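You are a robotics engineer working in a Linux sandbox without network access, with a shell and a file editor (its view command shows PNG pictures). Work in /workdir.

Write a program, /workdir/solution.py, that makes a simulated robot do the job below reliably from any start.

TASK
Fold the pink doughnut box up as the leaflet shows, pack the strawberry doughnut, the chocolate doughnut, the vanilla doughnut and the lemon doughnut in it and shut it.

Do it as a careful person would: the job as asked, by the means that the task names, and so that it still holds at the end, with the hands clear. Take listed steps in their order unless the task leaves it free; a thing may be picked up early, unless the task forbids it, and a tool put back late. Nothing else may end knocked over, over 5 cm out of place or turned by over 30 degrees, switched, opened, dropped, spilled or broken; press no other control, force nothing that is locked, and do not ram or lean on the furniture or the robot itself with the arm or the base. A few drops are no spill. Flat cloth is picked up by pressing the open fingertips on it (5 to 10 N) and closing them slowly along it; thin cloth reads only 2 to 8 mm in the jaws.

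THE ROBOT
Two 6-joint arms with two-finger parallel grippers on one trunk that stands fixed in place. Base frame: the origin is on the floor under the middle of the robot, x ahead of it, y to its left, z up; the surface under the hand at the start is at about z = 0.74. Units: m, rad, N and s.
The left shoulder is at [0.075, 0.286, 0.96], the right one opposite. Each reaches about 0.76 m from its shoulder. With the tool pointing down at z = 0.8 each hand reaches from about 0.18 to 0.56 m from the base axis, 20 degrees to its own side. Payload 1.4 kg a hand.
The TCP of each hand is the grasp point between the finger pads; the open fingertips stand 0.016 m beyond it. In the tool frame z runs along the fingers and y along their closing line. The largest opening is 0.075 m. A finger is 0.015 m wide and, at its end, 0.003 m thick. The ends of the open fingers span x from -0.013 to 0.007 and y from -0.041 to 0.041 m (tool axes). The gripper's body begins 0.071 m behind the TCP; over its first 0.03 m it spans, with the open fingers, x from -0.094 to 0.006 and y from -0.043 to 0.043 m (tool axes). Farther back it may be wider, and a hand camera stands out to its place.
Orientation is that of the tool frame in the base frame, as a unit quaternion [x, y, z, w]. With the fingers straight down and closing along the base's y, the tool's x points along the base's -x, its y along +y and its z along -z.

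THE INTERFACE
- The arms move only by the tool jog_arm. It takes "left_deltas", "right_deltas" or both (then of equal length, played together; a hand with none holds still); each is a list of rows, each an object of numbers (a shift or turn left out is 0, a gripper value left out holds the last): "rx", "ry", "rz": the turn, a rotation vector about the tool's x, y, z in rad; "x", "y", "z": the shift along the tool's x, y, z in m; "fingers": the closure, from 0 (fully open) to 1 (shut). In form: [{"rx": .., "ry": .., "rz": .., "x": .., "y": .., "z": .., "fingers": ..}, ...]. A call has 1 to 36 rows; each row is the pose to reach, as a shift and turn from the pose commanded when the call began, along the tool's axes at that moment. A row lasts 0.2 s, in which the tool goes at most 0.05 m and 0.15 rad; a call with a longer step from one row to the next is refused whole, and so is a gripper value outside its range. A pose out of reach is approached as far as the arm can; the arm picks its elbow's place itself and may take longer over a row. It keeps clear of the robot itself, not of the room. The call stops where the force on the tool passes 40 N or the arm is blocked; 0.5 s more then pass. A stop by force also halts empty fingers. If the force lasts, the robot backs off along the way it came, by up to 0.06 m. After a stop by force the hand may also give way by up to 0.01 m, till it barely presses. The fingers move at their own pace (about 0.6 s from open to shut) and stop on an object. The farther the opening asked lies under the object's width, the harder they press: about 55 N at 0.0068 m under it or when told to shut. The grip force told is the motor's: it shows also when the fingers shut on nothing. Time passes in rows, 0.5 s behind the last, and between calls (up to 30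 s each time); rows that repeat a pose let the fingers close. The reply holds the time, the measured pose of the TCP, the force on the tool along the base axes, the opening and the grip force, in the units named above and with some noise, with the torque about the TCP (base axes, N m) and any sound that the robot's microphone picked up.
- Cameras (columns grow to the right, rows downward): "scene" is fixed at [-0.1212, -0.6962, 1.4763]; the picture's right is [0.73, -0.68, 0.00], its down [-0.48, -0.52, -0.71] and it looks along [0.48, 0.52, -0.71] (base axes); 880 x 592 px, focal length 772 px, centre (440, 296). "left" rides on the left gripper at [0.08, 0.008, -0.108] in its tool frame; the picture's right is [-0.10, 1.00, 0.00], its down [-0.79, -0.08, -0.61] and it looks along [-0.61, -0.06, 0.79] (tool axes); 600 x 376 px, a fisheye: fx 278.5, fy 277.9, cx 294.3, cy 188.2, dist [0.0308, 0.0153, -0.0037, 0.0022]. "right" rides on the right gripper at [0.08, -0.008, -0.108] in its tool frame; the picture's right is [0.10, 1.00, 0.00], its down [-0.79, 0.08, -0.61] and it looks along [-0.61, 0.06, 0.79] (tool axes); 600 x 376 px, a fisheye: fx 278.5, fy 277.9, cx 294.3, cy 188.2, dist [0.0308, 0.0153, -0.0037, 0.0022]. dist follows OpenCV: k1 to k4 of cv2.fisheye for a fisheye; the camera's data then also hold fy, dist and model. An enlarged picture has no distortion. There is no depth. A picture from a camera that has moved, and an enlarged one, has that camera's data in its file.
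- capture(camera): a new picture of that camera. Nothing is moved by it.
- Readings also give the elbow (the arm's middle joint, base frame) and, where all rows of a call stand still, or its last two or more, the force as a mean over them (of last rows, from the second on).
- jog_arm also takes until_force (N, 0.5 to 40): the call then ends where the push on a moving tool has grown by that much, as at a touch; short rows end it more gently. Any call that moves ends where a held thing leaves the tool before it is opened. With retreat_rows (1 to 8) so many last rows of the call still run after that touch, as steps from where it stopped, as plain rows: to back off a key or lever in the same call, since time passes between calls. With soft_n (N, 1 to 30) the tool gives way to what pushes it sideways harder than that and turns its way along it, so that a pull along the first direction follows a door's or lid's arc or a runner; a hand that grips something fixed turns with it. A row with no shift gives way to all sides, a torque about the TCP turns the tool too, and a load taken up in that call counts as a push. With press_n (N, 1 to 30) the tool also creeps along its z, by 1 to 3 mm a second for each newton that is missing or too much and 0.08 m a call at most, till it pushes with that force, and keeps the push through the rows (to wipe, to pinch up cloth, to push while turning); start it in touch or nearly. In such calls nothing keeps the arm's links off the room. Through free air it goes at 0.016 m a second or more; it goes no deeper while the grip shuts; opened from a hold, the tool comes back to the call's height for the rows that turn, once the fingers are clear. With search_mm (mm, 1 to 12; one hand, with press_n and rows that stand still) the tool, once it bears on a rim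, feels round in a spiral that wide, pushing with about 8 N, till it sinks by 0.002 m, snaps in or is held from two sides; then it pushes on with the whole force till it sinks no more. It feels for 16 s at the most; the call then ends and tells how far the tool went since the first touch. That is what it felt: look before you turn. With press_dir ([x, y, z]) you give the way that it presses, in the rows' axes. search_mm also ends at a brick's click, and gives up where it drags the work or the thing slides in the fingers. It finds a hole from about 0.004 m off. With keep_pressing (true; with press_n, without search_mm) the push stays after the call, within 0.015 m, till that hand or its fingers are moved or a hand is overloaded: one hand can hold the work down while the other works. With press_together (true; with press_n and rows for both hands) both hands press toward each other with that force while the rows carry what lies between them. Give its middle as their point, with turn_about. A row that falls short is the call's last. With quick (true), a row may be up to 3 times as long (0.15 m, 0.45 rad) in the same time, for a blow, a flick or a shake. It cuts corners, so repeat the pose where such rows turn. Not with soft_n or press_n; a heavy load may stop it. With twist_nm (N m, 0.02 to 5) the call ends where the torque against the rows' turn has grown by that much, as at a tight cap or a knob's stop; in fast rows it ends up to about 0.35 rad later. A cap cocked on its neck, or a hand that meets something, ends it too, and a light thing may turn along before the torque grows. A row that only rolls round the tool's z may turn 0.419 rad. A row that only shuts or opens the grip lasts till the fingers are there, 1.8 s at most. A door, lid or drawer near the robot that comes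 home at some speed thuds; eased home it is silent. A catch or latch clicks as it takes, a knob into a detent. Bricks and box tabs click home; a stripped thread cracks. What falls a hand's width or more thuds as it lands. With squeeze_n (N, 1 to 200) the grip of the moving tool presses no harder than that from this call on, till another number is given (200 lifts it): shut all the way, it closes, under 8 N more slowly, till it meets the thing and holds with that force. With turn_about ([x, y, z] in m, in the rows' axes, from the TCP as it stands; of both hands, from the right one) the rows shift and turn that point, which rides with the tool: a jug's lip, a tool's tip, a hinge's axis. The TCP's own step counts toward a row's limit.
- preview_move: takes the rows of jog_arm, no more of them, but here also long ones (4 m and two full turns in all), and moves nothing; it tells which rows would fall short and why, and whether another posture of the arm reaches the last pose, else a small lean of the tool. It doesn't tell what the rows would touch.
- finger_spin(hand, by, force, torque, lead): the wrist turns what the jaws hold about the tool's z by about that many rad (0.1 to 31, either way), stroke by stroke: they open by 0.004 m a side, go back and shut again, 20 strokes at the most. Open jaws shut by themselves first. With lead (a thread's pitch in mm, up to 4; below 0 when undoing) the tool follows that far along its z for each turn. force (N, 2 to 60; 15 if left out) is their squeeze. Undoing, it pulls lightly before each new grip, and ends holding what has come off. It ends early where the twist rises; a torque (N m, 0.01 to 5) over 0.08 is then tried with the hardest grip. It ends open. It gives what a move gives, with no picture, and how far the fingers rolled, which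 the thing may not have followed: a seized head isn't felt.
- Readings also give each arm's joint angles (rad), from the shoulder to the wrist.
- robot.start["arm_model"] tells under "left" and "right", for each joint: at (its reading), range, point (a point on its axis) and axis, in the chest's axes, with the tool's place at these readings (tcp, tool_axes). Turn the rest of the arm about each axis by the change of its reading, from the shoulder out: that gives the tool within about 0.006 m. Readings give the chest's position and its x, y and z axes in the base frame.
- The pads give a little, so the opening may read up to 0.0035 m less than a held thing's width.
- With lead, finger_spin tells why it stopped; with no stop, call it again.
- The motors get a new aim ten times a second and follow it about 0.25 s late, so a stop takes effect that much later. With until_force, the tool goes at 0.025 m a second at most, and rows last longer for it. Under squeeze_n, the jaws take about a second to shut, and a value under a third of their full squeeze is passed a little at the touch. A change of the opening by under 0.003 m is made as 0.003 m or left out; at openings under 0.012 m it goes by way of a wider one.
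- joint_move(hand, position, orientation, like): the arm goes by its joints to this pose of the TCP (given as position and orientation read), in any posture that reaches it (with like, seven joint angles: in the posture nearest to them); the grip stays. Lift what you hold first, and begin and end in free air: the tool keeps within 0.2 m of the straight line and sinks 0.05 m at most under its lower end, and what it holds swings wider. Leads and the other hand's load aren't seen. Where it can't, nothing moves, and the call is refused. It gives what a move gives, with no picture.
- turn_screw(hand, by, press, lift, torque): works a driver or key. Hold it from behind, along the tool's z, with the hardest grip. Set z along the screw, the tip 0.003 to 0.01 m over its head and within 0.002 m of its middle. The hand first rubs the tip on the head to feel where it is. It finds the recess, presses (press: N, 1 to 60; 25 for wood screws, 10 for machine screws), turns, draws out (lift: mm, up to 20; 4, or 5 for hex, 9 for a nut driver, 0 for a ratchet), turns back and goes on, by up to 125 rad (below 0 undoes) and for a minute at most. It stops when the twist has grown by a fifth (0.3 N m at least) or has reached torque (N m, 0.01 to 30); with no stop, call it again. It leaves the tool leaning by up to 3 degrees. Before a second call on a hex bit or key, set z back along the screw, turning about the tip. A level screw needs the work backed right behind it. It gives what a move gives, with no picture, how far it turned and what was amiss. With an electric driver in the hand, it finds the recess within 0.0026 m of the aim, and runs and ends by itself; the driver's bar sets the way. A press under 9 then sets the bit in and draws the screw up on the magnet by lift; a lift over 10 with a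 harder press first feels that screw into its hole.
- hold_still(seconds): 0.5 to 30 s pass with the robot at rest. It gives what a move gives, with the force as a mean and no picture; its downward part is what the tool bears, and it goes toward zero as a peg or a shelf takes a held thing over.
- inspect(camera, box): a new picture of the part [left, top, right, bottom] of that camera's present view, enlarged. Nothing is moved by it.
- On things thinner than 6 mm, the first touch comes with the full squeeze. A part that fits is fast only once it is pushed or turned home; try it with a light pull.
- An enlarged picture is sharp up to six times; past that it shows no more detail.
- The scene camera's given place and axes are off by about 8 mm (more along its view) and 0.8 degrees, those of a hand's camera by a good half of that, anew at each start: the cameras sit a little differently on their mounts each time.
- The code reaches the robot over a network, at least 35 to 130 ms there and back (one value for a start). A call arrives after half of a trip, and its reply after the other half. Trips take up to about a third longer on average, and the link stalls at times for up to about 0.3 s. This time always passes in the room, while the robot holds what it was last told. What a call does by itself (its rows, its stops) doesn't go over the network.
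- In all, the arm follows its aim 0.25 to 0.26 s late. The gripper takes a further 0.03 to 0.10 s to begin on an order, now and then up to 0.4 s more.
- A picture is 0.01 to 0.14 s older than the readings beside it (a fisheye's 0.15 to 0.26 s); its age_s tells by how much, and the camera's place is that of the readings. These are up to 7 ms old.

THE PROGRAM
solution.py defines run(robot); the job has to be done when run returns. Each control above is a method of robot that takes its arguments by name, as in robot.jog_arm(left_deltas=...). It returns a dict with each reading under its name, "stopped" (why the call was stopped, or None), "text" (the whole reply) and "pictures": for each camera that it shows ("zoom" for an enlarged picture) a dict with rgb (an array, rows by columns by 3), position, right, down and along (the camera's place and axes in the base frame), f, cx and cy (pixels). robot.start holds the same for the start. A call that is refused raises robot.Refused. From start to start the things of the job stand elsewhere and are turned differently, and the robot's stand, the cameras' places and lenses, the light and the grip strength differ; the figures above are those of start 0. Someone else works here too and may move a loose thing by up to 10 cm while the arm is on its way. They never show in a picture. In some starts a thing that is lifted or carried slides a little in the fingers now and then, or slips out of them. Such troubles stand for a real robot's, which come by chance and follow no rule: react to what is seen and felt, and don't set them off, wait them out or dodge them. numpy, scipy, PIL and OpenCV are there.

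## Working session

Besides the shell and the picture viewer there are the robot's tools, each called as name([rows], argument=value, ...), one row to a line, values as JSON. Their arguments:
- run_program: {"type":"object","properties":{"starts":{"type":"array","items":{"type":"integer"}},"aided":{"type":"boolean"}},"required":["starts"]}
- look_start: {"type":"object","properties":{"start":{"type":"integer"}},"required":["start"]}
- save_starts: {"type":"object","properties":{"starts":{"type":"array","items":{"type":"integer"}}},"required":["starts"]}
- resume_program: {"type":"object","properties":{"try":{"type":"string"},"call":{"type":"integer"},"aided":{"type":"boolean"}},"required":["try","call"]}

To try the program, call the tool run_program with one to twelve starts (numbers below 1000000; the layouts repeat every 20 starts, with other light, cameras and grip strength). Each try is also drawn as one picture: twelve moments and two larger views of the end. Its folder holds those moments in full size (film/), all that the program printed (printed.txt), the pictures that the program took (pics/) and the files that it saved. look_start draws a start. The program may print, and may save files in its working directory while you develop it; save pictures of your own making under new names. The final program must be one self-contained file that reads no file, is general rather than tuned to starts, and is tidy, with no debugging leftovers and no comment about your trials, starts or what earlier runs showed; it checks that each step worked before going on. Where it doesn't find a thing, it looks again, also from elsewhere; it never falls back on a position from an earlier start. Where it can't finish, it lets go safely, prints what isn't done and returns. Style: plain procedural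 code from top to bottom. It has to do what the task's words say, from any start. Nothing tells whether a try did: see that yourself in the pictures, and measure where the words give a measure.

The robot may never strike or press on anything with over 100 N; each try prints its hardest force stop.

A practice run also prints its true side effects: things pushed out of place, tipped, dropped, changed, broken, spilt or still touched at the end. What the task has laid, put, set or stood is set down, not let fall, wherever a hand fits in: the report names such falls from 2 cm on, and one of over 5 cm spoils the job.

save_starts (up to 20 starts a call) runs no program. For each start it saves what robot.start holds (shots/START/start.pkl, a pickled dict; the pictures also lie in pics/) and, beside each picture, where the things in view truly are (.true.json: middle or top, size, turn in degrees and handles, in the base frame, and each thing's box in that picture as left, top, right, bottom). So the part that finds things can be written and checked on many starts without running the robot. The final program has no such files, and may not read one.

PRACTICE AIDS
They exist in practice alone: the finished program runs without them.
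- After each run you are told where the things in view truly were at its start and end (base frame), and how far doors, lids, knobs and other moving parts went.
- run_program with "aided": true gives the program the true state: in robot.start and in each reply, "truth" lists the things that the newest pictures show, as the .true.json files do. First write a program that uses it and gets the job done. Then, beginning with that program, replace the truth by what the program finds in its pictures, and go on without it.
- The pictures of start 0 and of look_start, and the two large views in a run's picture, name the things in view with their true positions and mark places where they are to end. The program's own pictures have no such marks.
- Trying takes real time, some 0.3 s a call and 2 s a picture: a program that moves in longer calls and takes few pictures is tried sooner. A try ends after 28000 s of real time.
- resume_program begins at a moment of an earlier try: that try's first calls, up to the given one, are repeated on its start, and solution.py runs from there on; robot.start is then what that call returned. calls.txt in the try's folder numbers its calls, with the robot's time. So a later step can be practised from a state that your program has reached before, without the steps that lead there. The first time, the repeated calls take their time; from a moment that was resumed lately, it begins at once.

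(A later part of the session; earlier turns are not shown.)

```bash
cd /workdir; ls; cat src/f_fold.py; cat dev/exp17.py
```

```text
dev
mk.sh
pics
runs
shots
solution.py
src
start0


# ---------------------------------------------------------------- folding a panel that lies on the table
# A crease keeps about 0.6 of the angle at which it is held for some seconds, so each fold goes well past its mark.

KEPT, CREASE_TIME, CREASE_TORQUE = 0.6, 5.0, 0.22
OPEN, PINCH = 0.075, 0.001


def panel_length(name):
    """How far the middle of a panel's free edge lies from its crease."""
    return {"side": 0.0474, "inner": 0.0449, "flap": 0.0392}[name.split()[-1]]


def straddle_pose(H, side, inner, width, tilt, height=CARD / 2):
    """Jaws across the crease of frame H, the inner pad's tip so far out from it, the hand's top tilted inward."""
    R = folded(tilt)[:3, :3]
    return H @ tool_pose((inner, 0, height) + R[:, 0] * width / 2, -R[:, 2], (0, side, 0))


def straddle_push(H, down, inward, arm=0.0, lift=0.0):
    """A push down at `arm` inward of the fingertips' middle, one inward, and a torque that folds."""
    return np.r_[-down * UP - inward * H[:3, 0], -(arm * down + lift) * H[:3, 1]]


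def about_crease(H, T, degrees):
    return H @ folded(degrees) @ inverse(H) @ T


def best_side(H):
    """Which way along the crease the hand's camera has to stand for the arm to be most at ease."""
    return max((1, -1), key=lambda side: min(backward("right", straddle_pose(H, side, 0, 0.05, tilt))[1]
                                             for tilt in (0, 20, 35)))


def widest_turn(H, T, most, push):
    """How far, up to `most`, the right hand can turn about the crease while it pushes."""
    for degrees in np.arange(most, 20, -2):
        q, room = backward("right", about_crease(H, T, degrees))
        if room > 0.05 and room_at(q + push_torques("right", q, push) / STIFFNESS) > 0.06:
            return degrees
    return 20.0


def hover_at(S, name):
    """Bring the right hand over a crease and look at it."""
    H = crease_frame(S, name)
    travel(S, "right", straddle_pose(H, best_side(H), -0.02, 0.07, 0, 0.065), 0.07, height=0.065)
    box_may_have_moved(S, 0.003)
    seen = look(S, "right")
    compare(S, 'hover %.2f' % seen)  #dev


def land(S, T, width):
    """Set the right hand's fingertips down lightly."""
    return (glide(S, "right", shifted(T, 0.012 * UP), width)
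            and follow(S, "right", between(true_tool(S, "right"), T, 2) + [T], pushes=[0 * UP, 0 * UP, -5 * UP]))


def bite(S, name):
    """Press one fingertip into the crease, close the other on the panel's edge, and turn both about the crease."""
    H, angle = crease_frame(S, name), degrees_of(S, name)
    side, flat = best_side(H), angle < 6
    edge = apply(folded(angle), (panel_length(name), 0, -CARD / 2))[0]
    inner, tilt, share = (0.001, -3.6, 0.7) if flat else (-0.001, -2.0, 1.0)
    width = edge - inner
    if not (land(S, straddle_pose(H, side, inner - 0.008, width + 0.012, 0.85 * tilt), width + 0.012)
            and follow(S, "right", [straddle_pose(H, side, inner - 0.002, width, tilt)] * 3,
                       (width + 0.006, width), pushes=[-5 * UP] * 3, rest=0)):
        return withdraw(S, "right")
    middle = apply(inverse(H) @ true_tool(S, "right"), (0, 0, TIP))[0]
    H = H @ frame(p=(middle + S["width"]["right"] / 2 - edge - 0.001, 0, 0))
    T = straddle_pose(H, side, inner, width, tilt)
    pressing = [straddle_push(H, down, inward, share * width / 2) for down, inward in ((12, 0), (28, 0), (28, 6))]
    if follow(S, "right", [T] * 6, [width] * 4 + [width - 0.004], pushes=pressing + pressing[-1:] * 3, rest=0):
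        trace(S, 'shut', name)  #dev
        turns = np.linspace(0, widest_turn(H, T, 44, -20 * UP), 7)[1:]
        pushes = [straddle_push(H, 28 - d / 5, 6 - d / 8, width / 2 * np.cos(np.radians(d)), CREASE_TORQUE) for d in turns]
        if follow(S, "right", [about_crease(H, T, d) for d in turns], pushes=pushes, rest=0):
            trace(S, 'turned %.0f' % turns[-1], name)  #dev
            wait(S, CREASE_TIME - 1)
            trace(S, 'held', name)  #dev
        expect_crease(S, name, KEPT * (angle + turns[-1]) - 4, 10)
    withdraw(S, "right", width + np.array([-0.004, -0.004, 0.003, 0.009, 0.015]))


def raise_edge(S, name, degrees):
    """Bite till the panel stays at least so far up."""
    for _ in range(7):
        hover_at(S, name)
        if degrees_of(S, name) >= degrees:
            return True
        bite(S, name)
    return False


def clamp(S, name, depth=0.012):
    """Close the jaws on the faces of a panel that stands part way up, which brings it upright."""
    H, angle = crease_frame(S, name), degrees_of(S, name)
    side, tilt = best_side(H), -np.clip(50 - angle, 3, 18)
    edge = apply(folded(angle), (panel_length(name), 0, -CARD / 2))
    rise = max(0.0, edge[0] * np.sin(np.radians(-tilt)) - 0.001)
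    inner = rise / np.tan(np.radians(angle)) - 0.002
    gap = edge[0] - inner + 0.014
    if not land(S, straddle_pose(H, side, inner - 0.006, gap, -3, CARD / 2 + 0.5 * rise), gap):
        return False
    widths = np.r_[gap - 0.008, np.linspace(gap - 0.014, PINCH, 7)]
    shares = np.minimum(widths / 0.025, 1)
    poses = [straddle_pose(H, side, share * (inner + CARD / 2) - CARD / 2, max(width, CARD), share * tilt,
                           share * (rise + CARD / 2) + (1 - share) * depth) for width, share in zip(widths, shares)]
    done = follow(S, "right", poses, widths, pushes=[-9 * share * UP for share in shares], rest=2)
    trace(S, 'clamped', name)  #dev
    return done and 0.0012 < S["width"]["right"] < 0.005


def note_held_box(S, name):
    """The upright panel lies between the jaws: move the estimate of the box there."""
    H = crease_frame(S, name)
    T = inverse(H) @ true_tool(S, "right")
    tip = apply(T, (0, 0, TIP))
    S["x"][BOX_AT:BOX_AT + 2] += (tip[0] - tip[2] * T[0, 2] / T[2, 2]) * H[:2, 0]
    box_may_have_moved(S, 0.003)


def drag_box(S, goal):
    """Slide the box, held by a side, to this place and turn."""
    T = true_tool(S, "right")
    end = on_table(*goal) @ inverse(box_frame(S)) @ T
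    count = int(max(np.linalg.norm(end[:3, 3] - T[:3, 3]) / 0.012, abs(goal[2] - S["x"][BOX_AT + 2]) / 0.04)) + 2
    follow(S, "right", between(T, end, count), pushes=[-2 * UP] * count, rest=2)
    B = true_tool(S, "right") @ inverse(T) @ box_frame(S)
    S["x"][BOX_AT:BOX_AT + 3] = B[0, 3], B[1, 3], np.arctan2(B[1, 0], B[0, 0])
    box_may_have_moved(S, 0.004)


def overfold_side(S, name):
    """Turn the held side far inward, let its crease set, and let go of it upright."""
    H = crease_frame(S, name)
    side = np.sign(true_tool(S, "right")[:3, 0] @ H[:3, 1])
    T = straddle_pose(H, side, -CARD / 2, CARD, 0, 0.013)
    push = straddle_push(H, 3, 0, lift=CREASE_TORQUE)
    turns = np.linspace(0, widest_turn(H, T, 56, push), 9)
    if follow(S, "right", [about_crease(H, T, d) for d in turns], pushes=[push] * 9):
        trace(S, 'over %.0f' % turns[-1], name)  #dev
        wait(S, CREASE_TIME + 2)
        follow(S, "right", [about_crease(H, T, d) for d in np.r_[turns[-2::-1], -4]])
    expect_crease(S, name, KEPT * (90 + turns[-1]), 6)
    follow(S, "right", [true_tool(S, "right")] * 2, (0.01, 0.02), rest=0)
    withdraw(S, "right")


def fold_side(S, name, goal=None):
    """Fold a side up; with a goal, use it as the handle by which the box is brought there."""
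    for _ in range(4):
        if not raise_edge(S, name, 33):
            return False
        if degrees_of(S, name) > 76:
            return True
        if clamp(S, name):
            note_held_box(S, name)
            if goal is not None:
                drag_box(S, goal)
            overfold_side(S, name)
        else:
            expect_crease(S, name, degrees_of(S, name) + 5, 10)
            withdraw(S, "right", 0.05)
    return False
def run(robot):
    S = load(robot, '007_start2/S.pkl')
    print(fold_side(S, 'near side', (0.35, -0.24, 0.0)))
    print(fold_side(S, 'far side'))
    keep(S)
```

```bash
cd /workdir; cat dev/pinch.py; head -c 9000 runs/027_start2/printed.txt
```

```text
LENGTH = {'side': 47.4, 'wing': 39.3, 'flap': 39.2, 'inner': 44.9}
def hinge_frame(S, name, along=0.0):
    """x out from the crease, z up, origin on the parent's underside"""
    p = PANELS[name]; F = box_frame(S) @ panel_frames(crease_angles(S))[p['parent']]
    y = np.cross(UP, p['way'])
    return F @ frame(np.column_stack([p['way'], y, UP]), p['point'] * (1, 1, 0) + along * y)
def chord(R, a, theta, h=0.0):
    t = np.radians(theta)
    d = np.array([R * np.cos(t) + 1.5 * np.sin(t) + a, R * np.sin(t) - 1.5 * np.cos(t) - 1.5]); n = np.hypot(*d)
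    return np.degrees(np.arctan2(d[1], d[0]) - np.arcsin(h / n)), np.sqrt(n * n - h * h)
def ppose(H, side, a, phi, w, z=3):
    f = lean(phi, (-1, 0)); y = np.cross(f, (0, side, 0))
    return H @ tool_pose(np.array((-a, 0, z)) / 1000, f, (0, side, 0), (0, -np.sign(y[0]) * w / 2000, TIP))
def ppush(H, N, P, phi, w, share=1.0, lift=0.0):
    """N down (this share of it at the inner tip), P inward, and the torque that lifts the outer tip"""
    arm = (2 * share - 1) * w / 2000
    moment = arm * (N * np.cos(np.radians(phi)) - P * np.sin(np.radians(phi))) + lift
    return np.r_[-N * UP - P * H[:3, 0], -moment * H[:3, 1]]
def report(S, h, H, name, label):
    w = S['width'][h]; d = truth(S, S['reply']); T = inverse(H) @ true_tool(S, h)
    a, b = sorted([1000 * apply(T, (0, k * w / 2, TIP))[::2] for k in (1, -1)], key=lambda p: p[0])
    ang = d[name]['now'] if name in d else -99
    print(label, 'w %.1f' % (w * 1000), S['reply'][h + '_gripper_force'], a, b, S['reply'][h + '_wrist_force'], ang, d['box']['centre'][:2] if 'box' in d else '')
    return ang
def land(S, h, H, side, a, phi, w, z=3):
    T = ppose(H, side, a, phi, w, z)
    glide(S, h, frame(p=(0, 0, 0.012)) @ T, w / 1000)
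    follow(S, h, between(true_tool(S, h), T, 2) + [T], pushes=[np.zeros(3)] * 2 + [-5 * UP])
def steps(ws, start):
    out = []
    for w in ws:
        if start - w > 1.5: start = min(w, start - 3.05)
        out.append(start)
    return np.array(out)
def above(S, h, name, side, along=0.0):
    H = hinge_frame(S, name, along)
    swing_arms(S, {h: backward(h, frame(p=(0, 0, 0.07)) @ ppose(H, side, 14, 0, 70))[0]}, {h: 0.07}); learn_friction(S, h)
    box_may_have_moved(S, 0.003); look(S, h)
def bite(S, h, name, side, th0, stops, N=28, P=6, rate=7, along=0.0, a=-1.0, step=3.7):
    R = LENGTH[name.split()[-1]]; H = hinge_frame(S, name, along); IN = -H[:3, 0]
    flat = th0 < 6
    if not flat: a = 1.0
    out = R * np.cos(np.radians(th0)) + 1.5 * np.sin(np.radians(th0))
    w = out + a; phi0 = -3.6 if flat else -2
    land(S, h, H, side, a + 8, -3.0 if flat else phi0, w + 12); report(S, h, H, name, 'down')
    follow(S, h, [ppose(H, side, a + 2, phi0, w)] * 3, np.array([w + 6, w, w]) / 1000, pushes=[-5 * UP] * 3, rest=0); report(S, h, H, name, 'touch')
    T = inverse(H) @ true_tool(S, h); outer = max(apply(T, (0, k * S['width'][h] / 2, TIP))[0] for k in (1, -1))
    H = H @ frame(p=(outer - out / 1000 - 0.001, 0, 0))
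    T = ppose(H, side, a, phi0, w)
    follow(S, h, [T] * 6, np.array([w] * 4 + [w - step] * 2) / 1000, pushes=[ppush(H, n, p, 0, w, .85 if flat else 1) for n, p in ((12, 0), (N, 0), (N, P), (N, P), (N, P), (N, P))], rest=0); report(S, h, H, name, 'shut')
    turned = lambda d: H @ swing((0, 0, 0.0015), (0, -1, 0), np.radians(d)) @ inverse(H) @ T
    last = 0
    for th in stops:
        ds = np.linspace(last, th, int(np.ceil((th - last) / rate)) + 1)[1:]
        follow(S, h, [turned(d) for d in ds], pushes=[ppush(H, N - d / 5, P - d / 8, d, w, lift=0.2) for d in ds], rest=0); last = th
        report(S, h, H, name, th)
    T = turned(last)
    follow(S, h, [T, T, frame(p=0.008 * UP - 0.004 * IN) @ T, frame(p=0.03 * UP - 0.02 * IN) @ T, frame(p=0.06 * UP - 0.02 * IN) @ T], np.array([w - step] * 2 + [w + 3, w + 9, w + 15]) / 1000, pushes=[-10 * UP] + [0 * UP] * 4)
    rest = tell(S, 'rest')[name]['now']
    expect_crease(S, name, rest, 3)
    return rest
def clamp(S, h, name, side, th0, over, along=0.0):
    R = LENGTH[name.split()[-1]]; H = hinge_frame(S, name, along)
    out = R * np.cos(np.radians(th0)) + 1.5 * np.sin(np.radians(th0)); w0 = out + 8 + 9
    glide(S, h, frame(p=(0, 0, 0.055)) @ ppose(H, side, 8, -3, w0), w0 / 1000)
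    land(S, h, H, side, 8, -3, w0); report(S, h, H, name, 'down')
    ws = np.linspace(out + 6, 1, 8)
    for part in (ws[:3], ws[3:6], ws[6:]):
        follow(S, h, [ppose(H, side, 2, -3 if w > 10 else 0, max(w, 3)) for w in part], part / 1000, pushes=[ppush(H, 14 if w > 10 else 6, 0, 0, w) for w in part]); report(S, h, H, name, 'clamp')
    T = ppose(H, side, 1.5, 0, 3)
    turned = lambda d: H @ swing((0, 0, 0.0015), (0, -1, 0), np.radians(d)) @ inverse(H) @ T
    for top in over:
        ds = np.linspace(0, top, 5)[1:]
        follow(S, h, [turned(d) for d in ds], pushes=[ppush(H, 4, 0, 0, 0, lift=0.2)] * 4); report(S, h, H, name, 'over %d' % top)
        follow(S, h, [turned(d) for d in (top - 7, top - 14, top - 20)]); report(S, h, H, name, 'back')
def clamp(S, h, name, side, th0, along=0.0, phi=-12, z=7.5):
    R = LENGTH[name.split()[-1]]; H = hinge_frame(S, name, along)
    out = R * np.cos(np.radians(th0)) + 1.5 * np.sin(np.radians(th0)); x0 = (z - 3.3) / np.tan(np.radians(th0)); w0 = 52
    land(S, h, H, side, 4, -3, w0); report(S, h, H, name, 'down')
    follow(S, h, [ppose(H, side, -x0, phi, 38, z)] * 2, 0.038, pushes=[-5 * UP] * 2); report(S, h, H, name, 'lean')
    for ws in ((32, 26), (20, 14), (8, 0.5)):
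        follow(S, h, [ppose(H, side, -x0 * w / 38 + 1, phi * min(1, w / 20), max(w, 3), z) for w in ws], np.array(ws) / 1000, pushes=[ppush(H, 10 if w > 10 else 4, 0, 0, w) for w in ws]); report(S, h, H, name, 'clamp')
    return H
38 hover 0.91 {} [ 442.5 -142.3] -4.2 ([0.439, -0.141], -4.0)
44 shut w 44.9 11.8 [25.2  4.  -0.3] [-3.8, 0.6, 23.5] 0.2 [-2.5  1.3] 0
47 turned 42 w 43.9 13.1 [21.3  3.2 18.4] [0.3, 1.5, 14.3] 42.0 [-2.5  1.3] 0
51 held w 43.7 12.3 [21.7  4.  18.6] [0.5, 0.8, 13.2] 42.0 [-2.5  1.3] 0
56 hover 0.01 {'near side': '21/17'} [ 442.6 -145.5] -4.9 ([0.411, -0.154], -3.0)
stopped: stopped in row 4 (right hand): the force on the tool passed its limit at 41 N (the readings are from after the stop); the commanded pose is now the measured one
64 hover 0.92 {'near side': '17/16'} [ 423.3 -157.9] -4.3 ([0.42, -0.156], -4.0)
71 shut w 43.7 5.9 [22.3  3.   1. ] [-2.3, 0.8, 20.0] 16.0 [0.7 0.9] -1
73 turned 44 w 43.5 5.0 [15.1  2.9 18.9] [-0.9, 0.6, 11.5] 59.1 [0.7 0.9] -1
78 held w 43.5 4.1 [16.4  4.  19.5] [-0.7, 0.2, 11.0] 59.5 [0.7 0.9] -1
82 hover 0.01 {'near side': '32/28'} [ 423.2 -159.4] -4.4 ([0.387, -0.169], -5.0)
stopped: stopped in row 3 (right hand): the force on the tool passed its limit at 47 N (the readings are from after the stop); the commanded pose is now the measured one
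90 hover 0.96 {'near side': '29/28'} [ 401.9 -172.1] -7.4 ([0.398, -0.17], -7.0)
97 shut w 40.4 3.4 [22.5  4.6  1.1] [-0.6, 1.9, 13.4] 13.8 [-2.9  1.1] 0
99 turned 44 w 39.4 0.1 [15.6  5.  17.6] [-1.9, 0.2, 7.8] 23.4 [1.1 1.1] 0
103 held w 39.5 0.0 [15.8  5.5 18. ] [-2.0, 1.3, 6.8] 23.4 [1.1 1.1] 0
108 hover 0.83 {'near side': '24/24'} [ 404.6 -171. ] -7.5 ([0.403, -0.171], -8.0)
stopped: stopped in row 5 (right hand): the force on the tool passed its limit at 40 N (the readings are from after the stop); the commanded pose is now the measured one
114 hover 0.86 {'near side': '24/24'} [ 406.2 -172.6] -7.7 ([0.403, -0.171], -8.0)
120 shut w 40.9 0.4 [18.1  5.4  1.1] [-2.6, 0.8, 11.9] 1.1 [-3.2  2.6] 1
123 turned 44 w 40.5 0.0 [13.2  5.9 18.4] [-3.4, -0.3, 6.0] 12.7 [-3.2  2.6] 1
127 held w 40.5 0.0 [13.3  6.  18.5] [-2.9, 1.6, 5.2] 12.7 [-3.2  2.6] 1
False
132 hover 0.00 {'near side': '37/27', 'back': '0/8', 'front': '0/3', 'near wing': '0/3', 'lid': '0/3'} [ 406.2 -172.6] -7.7 ([0.58, -0.233], -31.0)
stopped: stopped in row 6 (right hand): the arm was blocked (hand on something outside); the commanded pose is now the measured one
143 hover 0.02 {'near side': '37/20'} [ 405.1 -178.9] -8.5 ([0.523, -0.204], -15.0)
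150 shut w 43.0 1.0 [11.5 -1.7 -0.5] [5.0, -0.6, 18.0] 0.9 [116.9 -25.1] -6
153 turned 44 w 42.1 0.1 [ 7.8 -1.9 13.9] [-0.6, -0.5, 13.3] 0.9 [113.9 -24.1] -6
158 held w 42.2 0.2 [ 8.1 -1.6 14.3] [-0.3, -1.1, 11.5] 0.9 [113.9 -24.1] -6
163 hover 0.02 {'near side': '37/20', 'far side': '22/1'} [ 404.9 -180.3] -8.3 ([0.518, -0.203], -15.0)
170 shut w 41.4 0.6 [ 9.4 -3.9  0.1] [0.3, -0.5, 20.3] 0.9 [113.1 -22.7] -7
172 turned 44 w 40.7 0.1 [ 6.6 -3.9 13.7] [-2.0, -0.6, 15.1] 0.9 [113.1 -22.7] -7
177 held w 40.7 0.0 [ 6.4 -3.2 14.2] [-2.0, -1.0, 14.0] 0.9 [113.1 -22.7] -7
182 hover 0.03 {'near side': '37/20', 'far side': '36/1'} [ 404.7 -181.5] -8.0 ([0.517, -0.203], -15.0)
188 clamped w 29.7 0.3 [18.1 -6.5  2.7] [-2.0, -0.1, 2.3] 0.9 [115.3 -20.5] -7
191 hover 0.02 {'near side': '37/20', 'far side': '41/1'} [ 404.8 -180.9] -8.0 ([0.519, -0.202], -15.0)
197 clamped w 0.0 35.7 [24.1  4.5 -3.1] [2.6, -1.2, 18.2] 0.9 [111.2 -20.1] -7
201 hover 0.02 {'far side': '46/1', 'near side': '37/20'} [ 404.9 -180.7] -8.1 ([0.493, -0.193], -12.0)
207 clamped w 0.0 39.1 [25.4 15.9 -2.7] [3.4, 1.2, 13.6] 0.9 [ 84.1 -11.3] -4
211 hover 0.06 {'far side': '51/1', 'near side': '37/20'} [ 404.4 -184.2] -7.8 ([0.475, -0.193], -10.0)
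217 clamped w 0.0 38.2 [17.1 11.6 -2.4] [3.4, 0.3, 13.2] 0.9 [68.6 -7.8] -2
False
```

```bash
cd /workdir; cat src/e_move.py; cat dev/dbg.py
```

```text
# ---------------------------------------------------------------- moving

def tool_pose(point, fingers, front, spot=(0.0, 0.0, TIP)):
    """The tool frame with this spot of it at the point, its z along `fingers` and its x toward `front`."""
    z = unit(fingers)
    y = unit(np.cross(z, front))
    R = np.column_stack([np.cross(y, z), y, z])
    return frame(R, np.asarray(point) - R @ spot)


def friction(load):
    """How far the aim has to lead each joint to move it."""
    return np.array([4, 5, 5, 12, 13, 10]) / 1000 + np.array([0, 1.8, 2.6, 2, 0, 0]) * np.abs(load) / 1000


def aims_for(S, hand, poses, pushes=None):
    """The joint aims that lead the soft arm along these true frames, with these pushes."""
    bias, scale = S["drag"][hand]
    way, before, aims = S["way"][hand], true_joints(S, hand), []
    for k, T in enumerate(poses):
        q = backward(hand, T)[0]
        way = np.clip(way + (q - before) / 0.003, -1, 1)
        before = q
        S["push"][hand] = np.zeros(3) if pushes is None else pushes[k]
        torques = push_torques(hand, q, S["push"][hand])
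        load = weight_torques(hand, q) - torques
        aims.append(q - joint_errors(arm_errors(S, hand), load, 0.01 * way) + bias
                    + 0.9 * way * scale * friction(load) + torques / STIFFNESS)
    S["way"][hand] = way
    return aims


def play(S, aims, widths=None, **options):
    """Send joint aims and openings, row by row, with more rows where a step is too long."""
    widths = widths or {}
    count = max(len(rows) for rows in aims.values())
    steps, last = [], {hand: S["aim"][hand] for hand in aims}
    for k in range(count):
        goal = {hand: rows[min(k, len(rows) - 1)] for hand, rows in aims.items()}
        moves = [untwist(inverse(forward(hand, last[hand])) @ forward(hand, goal[hand])) for hand in aims]
        parts = int(max(max(np.linalg.norm(v[:3]) / 0.042, np.linalg.norm(v[3:]) / 0.135) for v in moves)) + 1
        steps += [(k, {hand: last[hand] + (goal[hand] - last[hand]) * (i + 1) / parts for hand in aims})
                  for i in range(parts)]
        last = goal
    for first in range(0, len(steps), 36):
        chunk, deltas = steps[first:first + 36], {}
        for hand in aims:
            back = inverse(forward(hand, S["aim"][hand]))
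            rows = deltas[hand + "_deltas"] = []
            for k, goal in chunk:
                rows.append(dict(zip(("x", "y", "z", "rx", "ry", "rz"),
                                     untwist(back @ forward(hand, goal[hand])).tolist())))
                if hand in widths:
                    width = np.ravel(widths[hand])
                    rows[-1]["fingers"] = float(np.clip(1 - width[min(k, len(width) - 1)] / 0.075, 0, 1))
            S["aim"][hand] = chunk[-1][1][hand]
        reply = S["robot"].jog_arm(**deltas, **options)
        note_readings(S, reply)
        if reply["stopped"]:
            print("stopped:", reply["stopped"])  #dev
            for hand in HANDS:
                S["aim"][hand], S["way"][hand], S["push"][hand] = S["q"][hand].copy(), np.zeros(6), np.zeros(3)
                S["astray"].add(hand)
            return False
    return True


def wait(S, seconds):
    note_readings(S, S["robot"].hold_still(seconds=seconds))


def between(A, B, count):
    """Frames from A, left out, to B; the fingertip goes straight."""
    spin = untwist(inverse(A) @ B)[3:]
    a, b = apply(A, (0, 0, TIP)), apply(B, (0, 0, TIP))
    poses = []
    for share in np.arange(1, count + 1) / count:
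        R = A[:3, :3] @ cv2.Rodrigues(spin * share)[0]
        poses.append(frame(R, a + share * (b - a) - TIP * R[:, 2]))
    return poses


def follow(S, hand, poses, width=None, pushes=None, rest=1, **options):
    aims = aims_for(S, hand, poses, pushes)
    return play(S, {hand: aims + aims[-1:] * rest}, None if width is None else {hand: width}, **options)


def glide(S, hand, T, width=None, speed=0.08, rest=2):
    """Go straight to a true frame."""
    now = true_tool(S, hand)
    v = untwist(inverse(now) @ T)
    count = int(max(np.linalg.norm(v[:3]) / (0.2 * speed), np.linalg.norm(v[3:]) / 0.1)) + 1
    return follow(S, hand, between(now, T, count), width, rest=rest)


def arc(hand, A, B):
    """Frames from A, left out, to B, on the way that the joints take evenly."""
    a, b = backward(hand, A)[0], backward(hand, B)[0]
    v = untwist(inverse(A) @ B)
    count = int(max(np.linalg.norm(v[:3]) / 0.035, np.linalg.norm(v[3:]) / 0.12, np.abs(b - a).max() / 0.12)) + 1
    return [forward(hand, a + (b - a) * (k + 1) / count) for k in range(count)]


def raised(hand, T, height):
    """The frame lifted till its fingertips are this high over the table, drawn in where the arm is too short."""
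    T = shifted(T, max(0.0, TABLE + height - apply(T, (0, 0, TIP))[2]) * UP)
    for _ in range(15):
        if backward(hand, T)[1] > 0.03:
            break
        T = shifted(T, 0.01 * unit((ARM_BASE[hand] - T[:3, 3]) * (1, 1, 0)))
    return T


def travel(S, hand, T, width=None, height=0.09):
    """Go up to this height, across, and down to a true frame."""
    now = true_tool(S, hand)
    up, over = raised(hand, now, height), raised(hand, T, height)
    rise, fall = (int(np.linalg.norm(B[:3, 3] - A[:3, 3]) / 0.025 + 0.9) for A, B in ((now, up), (over, T)))
    poses = between(now, up, rise) + arc(hand, up, over) + between(over, T, fall + 1)
    widths = None if width is None else [S["width"][hand]] * rise + [width]
    arrived = follow(S, hand, poses, widths if rise and width is not None else width, rest=2)
    if arrived:
        learn_friction(S, hand)
    return arrived


def learn_friction(S, hand):
    """Fit the friction to how far the joints lag behind their aims after a free move."""
    q, way = S["q"][hand], S["way"][hand]
    bias, scale = S["drag"][hand]
    size = friction(weight_torques(hand, q))
    miss = (S["aim"][hand] - q - bias - way * scale * size) * (np.abs(way) > 0.99)
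    S["drag"][hand] = np.array([bias + 0.15 * miss, np.clip(scale + 0.15 * miss * way / size, 0.4, 2.0)])


def settle(S, hand, T, within=0.0012, tries=3):
    """Correct the aim, in free air, till the fingertip is where this frame has it."""
    for _ in range(tries):
        if np.linalg.norm(apply(true_tool(S, hand), (0, 0, TIP)) - apply(T, (0, 0, TIP))) < within:
            return True
        q, lead = S["q"][hand], S["aim"][hand] - S["q"][hand]
        miss = backward(hand, T)[0] - true_joints(S, hand)
        bias, scale = S["drag"][hand]
        way = np.sign(miss)
        needed = bias + 0.9 * way * scale * friction(weight_torques(hand, q))
        aim = q + miss + way * np.maximum(way * lead, way * needed)
        moves = np.abs(miss) > 0.0015
        S["way"][hand] = np.where(moves, way, S["way"][hand])
        play(S, {hand: [np.where(moves, aim, S["aim"][hand])] * 2})
    return False


def find_aim(S, hand):
    """After a stop, in free air: make the arm's aim a known one again."""
    reply = S["reply"]
    try:
        note_readings(S, S["robot"].joint_move(hand=hand, position=list(reply[hand + "_position"]),
                                               orientation=list(reply[hand + "_orientation"]),
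                                               like=list(reply[hand + "_joint angles"])))
        S["aim"][hand] = backward(hand, tool_read(reply, hand))[0]
    except S["robot"].Refused:
        step = np.array([0.02, -0.06, -0.05, 0.04, 0.04, 0.04])
        for _ in range(2):
            home, lags = S["aim"][hand].copy(), []
            for aim in (home + step, home):
                play(S, {hand: [aim] * 3})
                lags.append(S["q"][hand] - aim)
            S["aim"][hand] = home + np.mean(lags, axis=0) + S["drag"][hand][0]
    S["way"][hand] = np.zeros(6)
    S["astray"].discard(hand)


def withdraw(S, hand, width=None, distance=0.06):
    """Ease off, draw the fingers back along themselves, and find the aim again if a stop lost it."""
    T = true_tool(S, hand)
    back = unit(UP - T[:3, 2])
    poses = [T] + [shifted(T, share * distance * back) for share in (0.05, 0.2, 0.5, 1.0)]
    follow(S, hand, poses, width, pushes=[0.4 * S["push"][hand]] + [np.zeros(3)] * 4)
    if hand in S["astray"]:
        find_aim(S, hand)


# ---- dev helpers
import pickle
np.set_printoptions(precision=1, suppress=True, linewidth=200)
def keep(S, name='S'):
    pickle.dump({k: v for k, v in S.items() if k not in ('robot', 'reply', 'dbg')}, open(name + '.pkl', 'wb'))
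def truth(S, r=None):
    r = r or S['robot'].capture(camera='scene')
    d = {}
    for t in r.get('truth', []):
        n = t['name'].replace('pink doughnut box', '').strip() or 'box'
        n = n.replace('right', 'near').replace('left', 'far').replace(' wall', '').replace('wall ', '').replace('lid ', '')
        d[n] = t
    return d
def tell(S, label='', r=None):
    d = truth(S, r)
    b = d.get('box')
    print('%.0f' % S['reply']['time'], label, {k: v['now'] for k, v in d.items() if abs(v.get('now', 0)) > 0.5},
          (b['centre'], round((b['yaw'] + 360) % 360 - 180, 1), b['tilt']) if b else '')
    return d
def snap(S, point=(0, 0, 0.03), half=0.13):
    c = S.setdefault('scene0', {k: v for k, v in S['robot'].start['pictures']['scene'].items() if k != 'rgb'}) if 'scene0' not in S else S['scene0']
    P = apply(inverse(camera_frame(c)), apply(box_frame(S), point)); u, v = project(c, P); h = c['f'] * half / P[2]
    return S['robot'].inspect(camera='scene', box=[int(max(0, u - 1.486 * h)), int(max(0, v - h)), int(min(880, u + 1.486 * h)), int(min(592, v + h))])
def tip(S, hand, spot=(0, 0, TIP)):
    return 1000 * apply(inverse(box_frame(S)) @ true_tool(S, hand), spot)
def BP(S, point, fingers, front, spot=(0.0, 0.0, TIP)):
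    return box_frame(S) @ tool_pose(np.array(point) / 1000, fingers, front, spot)
def lean(degrees, toward):
    """finger direction when the hand's top leans toward this horizontal direction"""
    a = np.radians(degrees)
    return -np.cos(a) * UP - np.sin(a) * unit(np.r_[toward, 0.0])
def init_truth(S):
    t = truth(S, S['robot'].start)['box']
    for k, (v, s) in enumerate(zip((*t['centre'][:2], np.radians((t['yaw'] + 360) % 360 - 180)), (0.01, 0.01, 0.03))):
        expect(S, BOX_AT + k, v, s)
PARK = {'left': np.array([-0.3, 0.1, 1.5, 1.4, 0, 0]), 'right': np.array([-0.3, 0.1, 1.5, 1.4, 0, 0])}
def calibrate(S):
    for h in HANDS:
        print(h, fit_box(S, h, S['robot'].start['pictures'][h], 40))
    print('scene', fit_box(S, 'scene', S['robot'].start['pictures']['scene'], 28))
    for h, s in (('left', 1), ('right', -1)):
        o = 'left' if h == 'right' else 'right'
        swing_arms(S, {o: PARK[o]})
        for k, (p, f, x) in enumerate((((0, 60 * s, 130), lean(20, (0, s)), (-1, 0, 0)), ((-30, 60 * s, 90), lean(30, (-1, s)), (0, s, 0)), ((20, 40 * s, 80), lean(30, (.3, s)), (.7, s, 0)), ((-60, 40 * s, 70), lean(25, (-1, s * .5)), (-1, -.2 * s, 0)))):
            q, room = backward(h, BP(S, p, f, x))
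            if room < 0.05:
                print('no reach', h, k); continue
            swing_arms(S, {h: q}, {h: 0.075 if k < 3 else 0.0}); learn_friction(S, h)
            before = tip(S, h)
            print(h, k, 'miss', before - p, '%.2f' % look(S, h, 28), tip(S, h) - before, fit_fingertips(S, h) if k in (1, 3) else '')
        print(arm_errors(S, h)[:12] * 1000, S['drag'][h] * [[1000], [1]])
    print(S['x'][BOX_AT:BOX_AT + 3] * 1000)
def load(robot, path):
    S = pickle.load(open('/workdir/runs/' + path, 'rb')); S['robot'] = robot; S['reply'] = robot.start
    S.setdefault('push', {h: np.zeros(3) for h in HANDS}); S.setdefault('astray', set())
    return S
def cal2(S):
    S['scene0'] = {k: v for k, v in S['robot'].start['pictures']['scene'].items() if k != 'rgb'}
    calibrate(S)
LOG = []
_note = note_readings
def note_readings(S, reply):
    _note(S, reply)
    if len(S['aim']) == 2:
        LOG.append({'reply': {k: v for k, v in reply.items() if k not in ('pictures', 'text')}, **{k: {h: np.copy(S[k][h]) for h in HANDS} for k in ('aim', 'q', 'way', 'push')}, 'x': S['x'].copy()})
        pickle.dump(LOG, open('log.pkl', 'wb'))
def wrench(S, h):
    q = S['q'][h]; T, points, axes = arm_chain(h, q)
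    J = np.c_[np.cross(axes, apply(T, (0, 0, TIP)) - points), axes]
    return np.linalg.solve(J, STIFFNESS * (S['aim'][h] - q))
def swing_arms(S, goals, widths=None):
    for h, q in goals.items(): travel(S, h, forward(h, q), widths and widths[h])
def trace(S, label, name=None, hand='right'):
    d = truth(S, S['reply']); b = d.get('box'); out = ['%.0f' % S['reply']['time'], label]
    if name:
        w = S['width'][hand]; T = inverse(crease_frame(S, name)) @ true_tool(S, hand)
        out += ['w %.1f' % (w * 1000), S['reply'][hand + '_gripper_force'], 1000 * apply(T, (0, 0, TIP)), S['reply'][hand + '_wrist_force'], d[name]['now'] if name in d else '?']
    if b: out += [1000 * (np.array(b['centre'][:2]) - S['x'][BOX_AT:BOX_AT + 2]), '%.0f' % ((b['yaw'] + 360) % 360 - 180 - np.degrees(S['x'][BOX_AT + 2]))]
    print(*out)
def compare(S, label=''):
    d = truth(S, S['reply']); b = d.get('box')
    print('%.0f' % S['reply']['time'], label, {k: '%.0f/%.0f' % (degrees_of(S, k), v['now']) for k, v in d.items() if k in CREASES and max(abs(v['now']), abs(degrees_of(S, k))) > 1.5},
          S['x'][BOX_AT:BOX_AT + 2] * 1000, '%.1f' % np.degrees(S['x'][BOX_AT + 2]), (b['centre'][:2], (b['yaw'] + 360) % 360 - 180) if b else '')
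```

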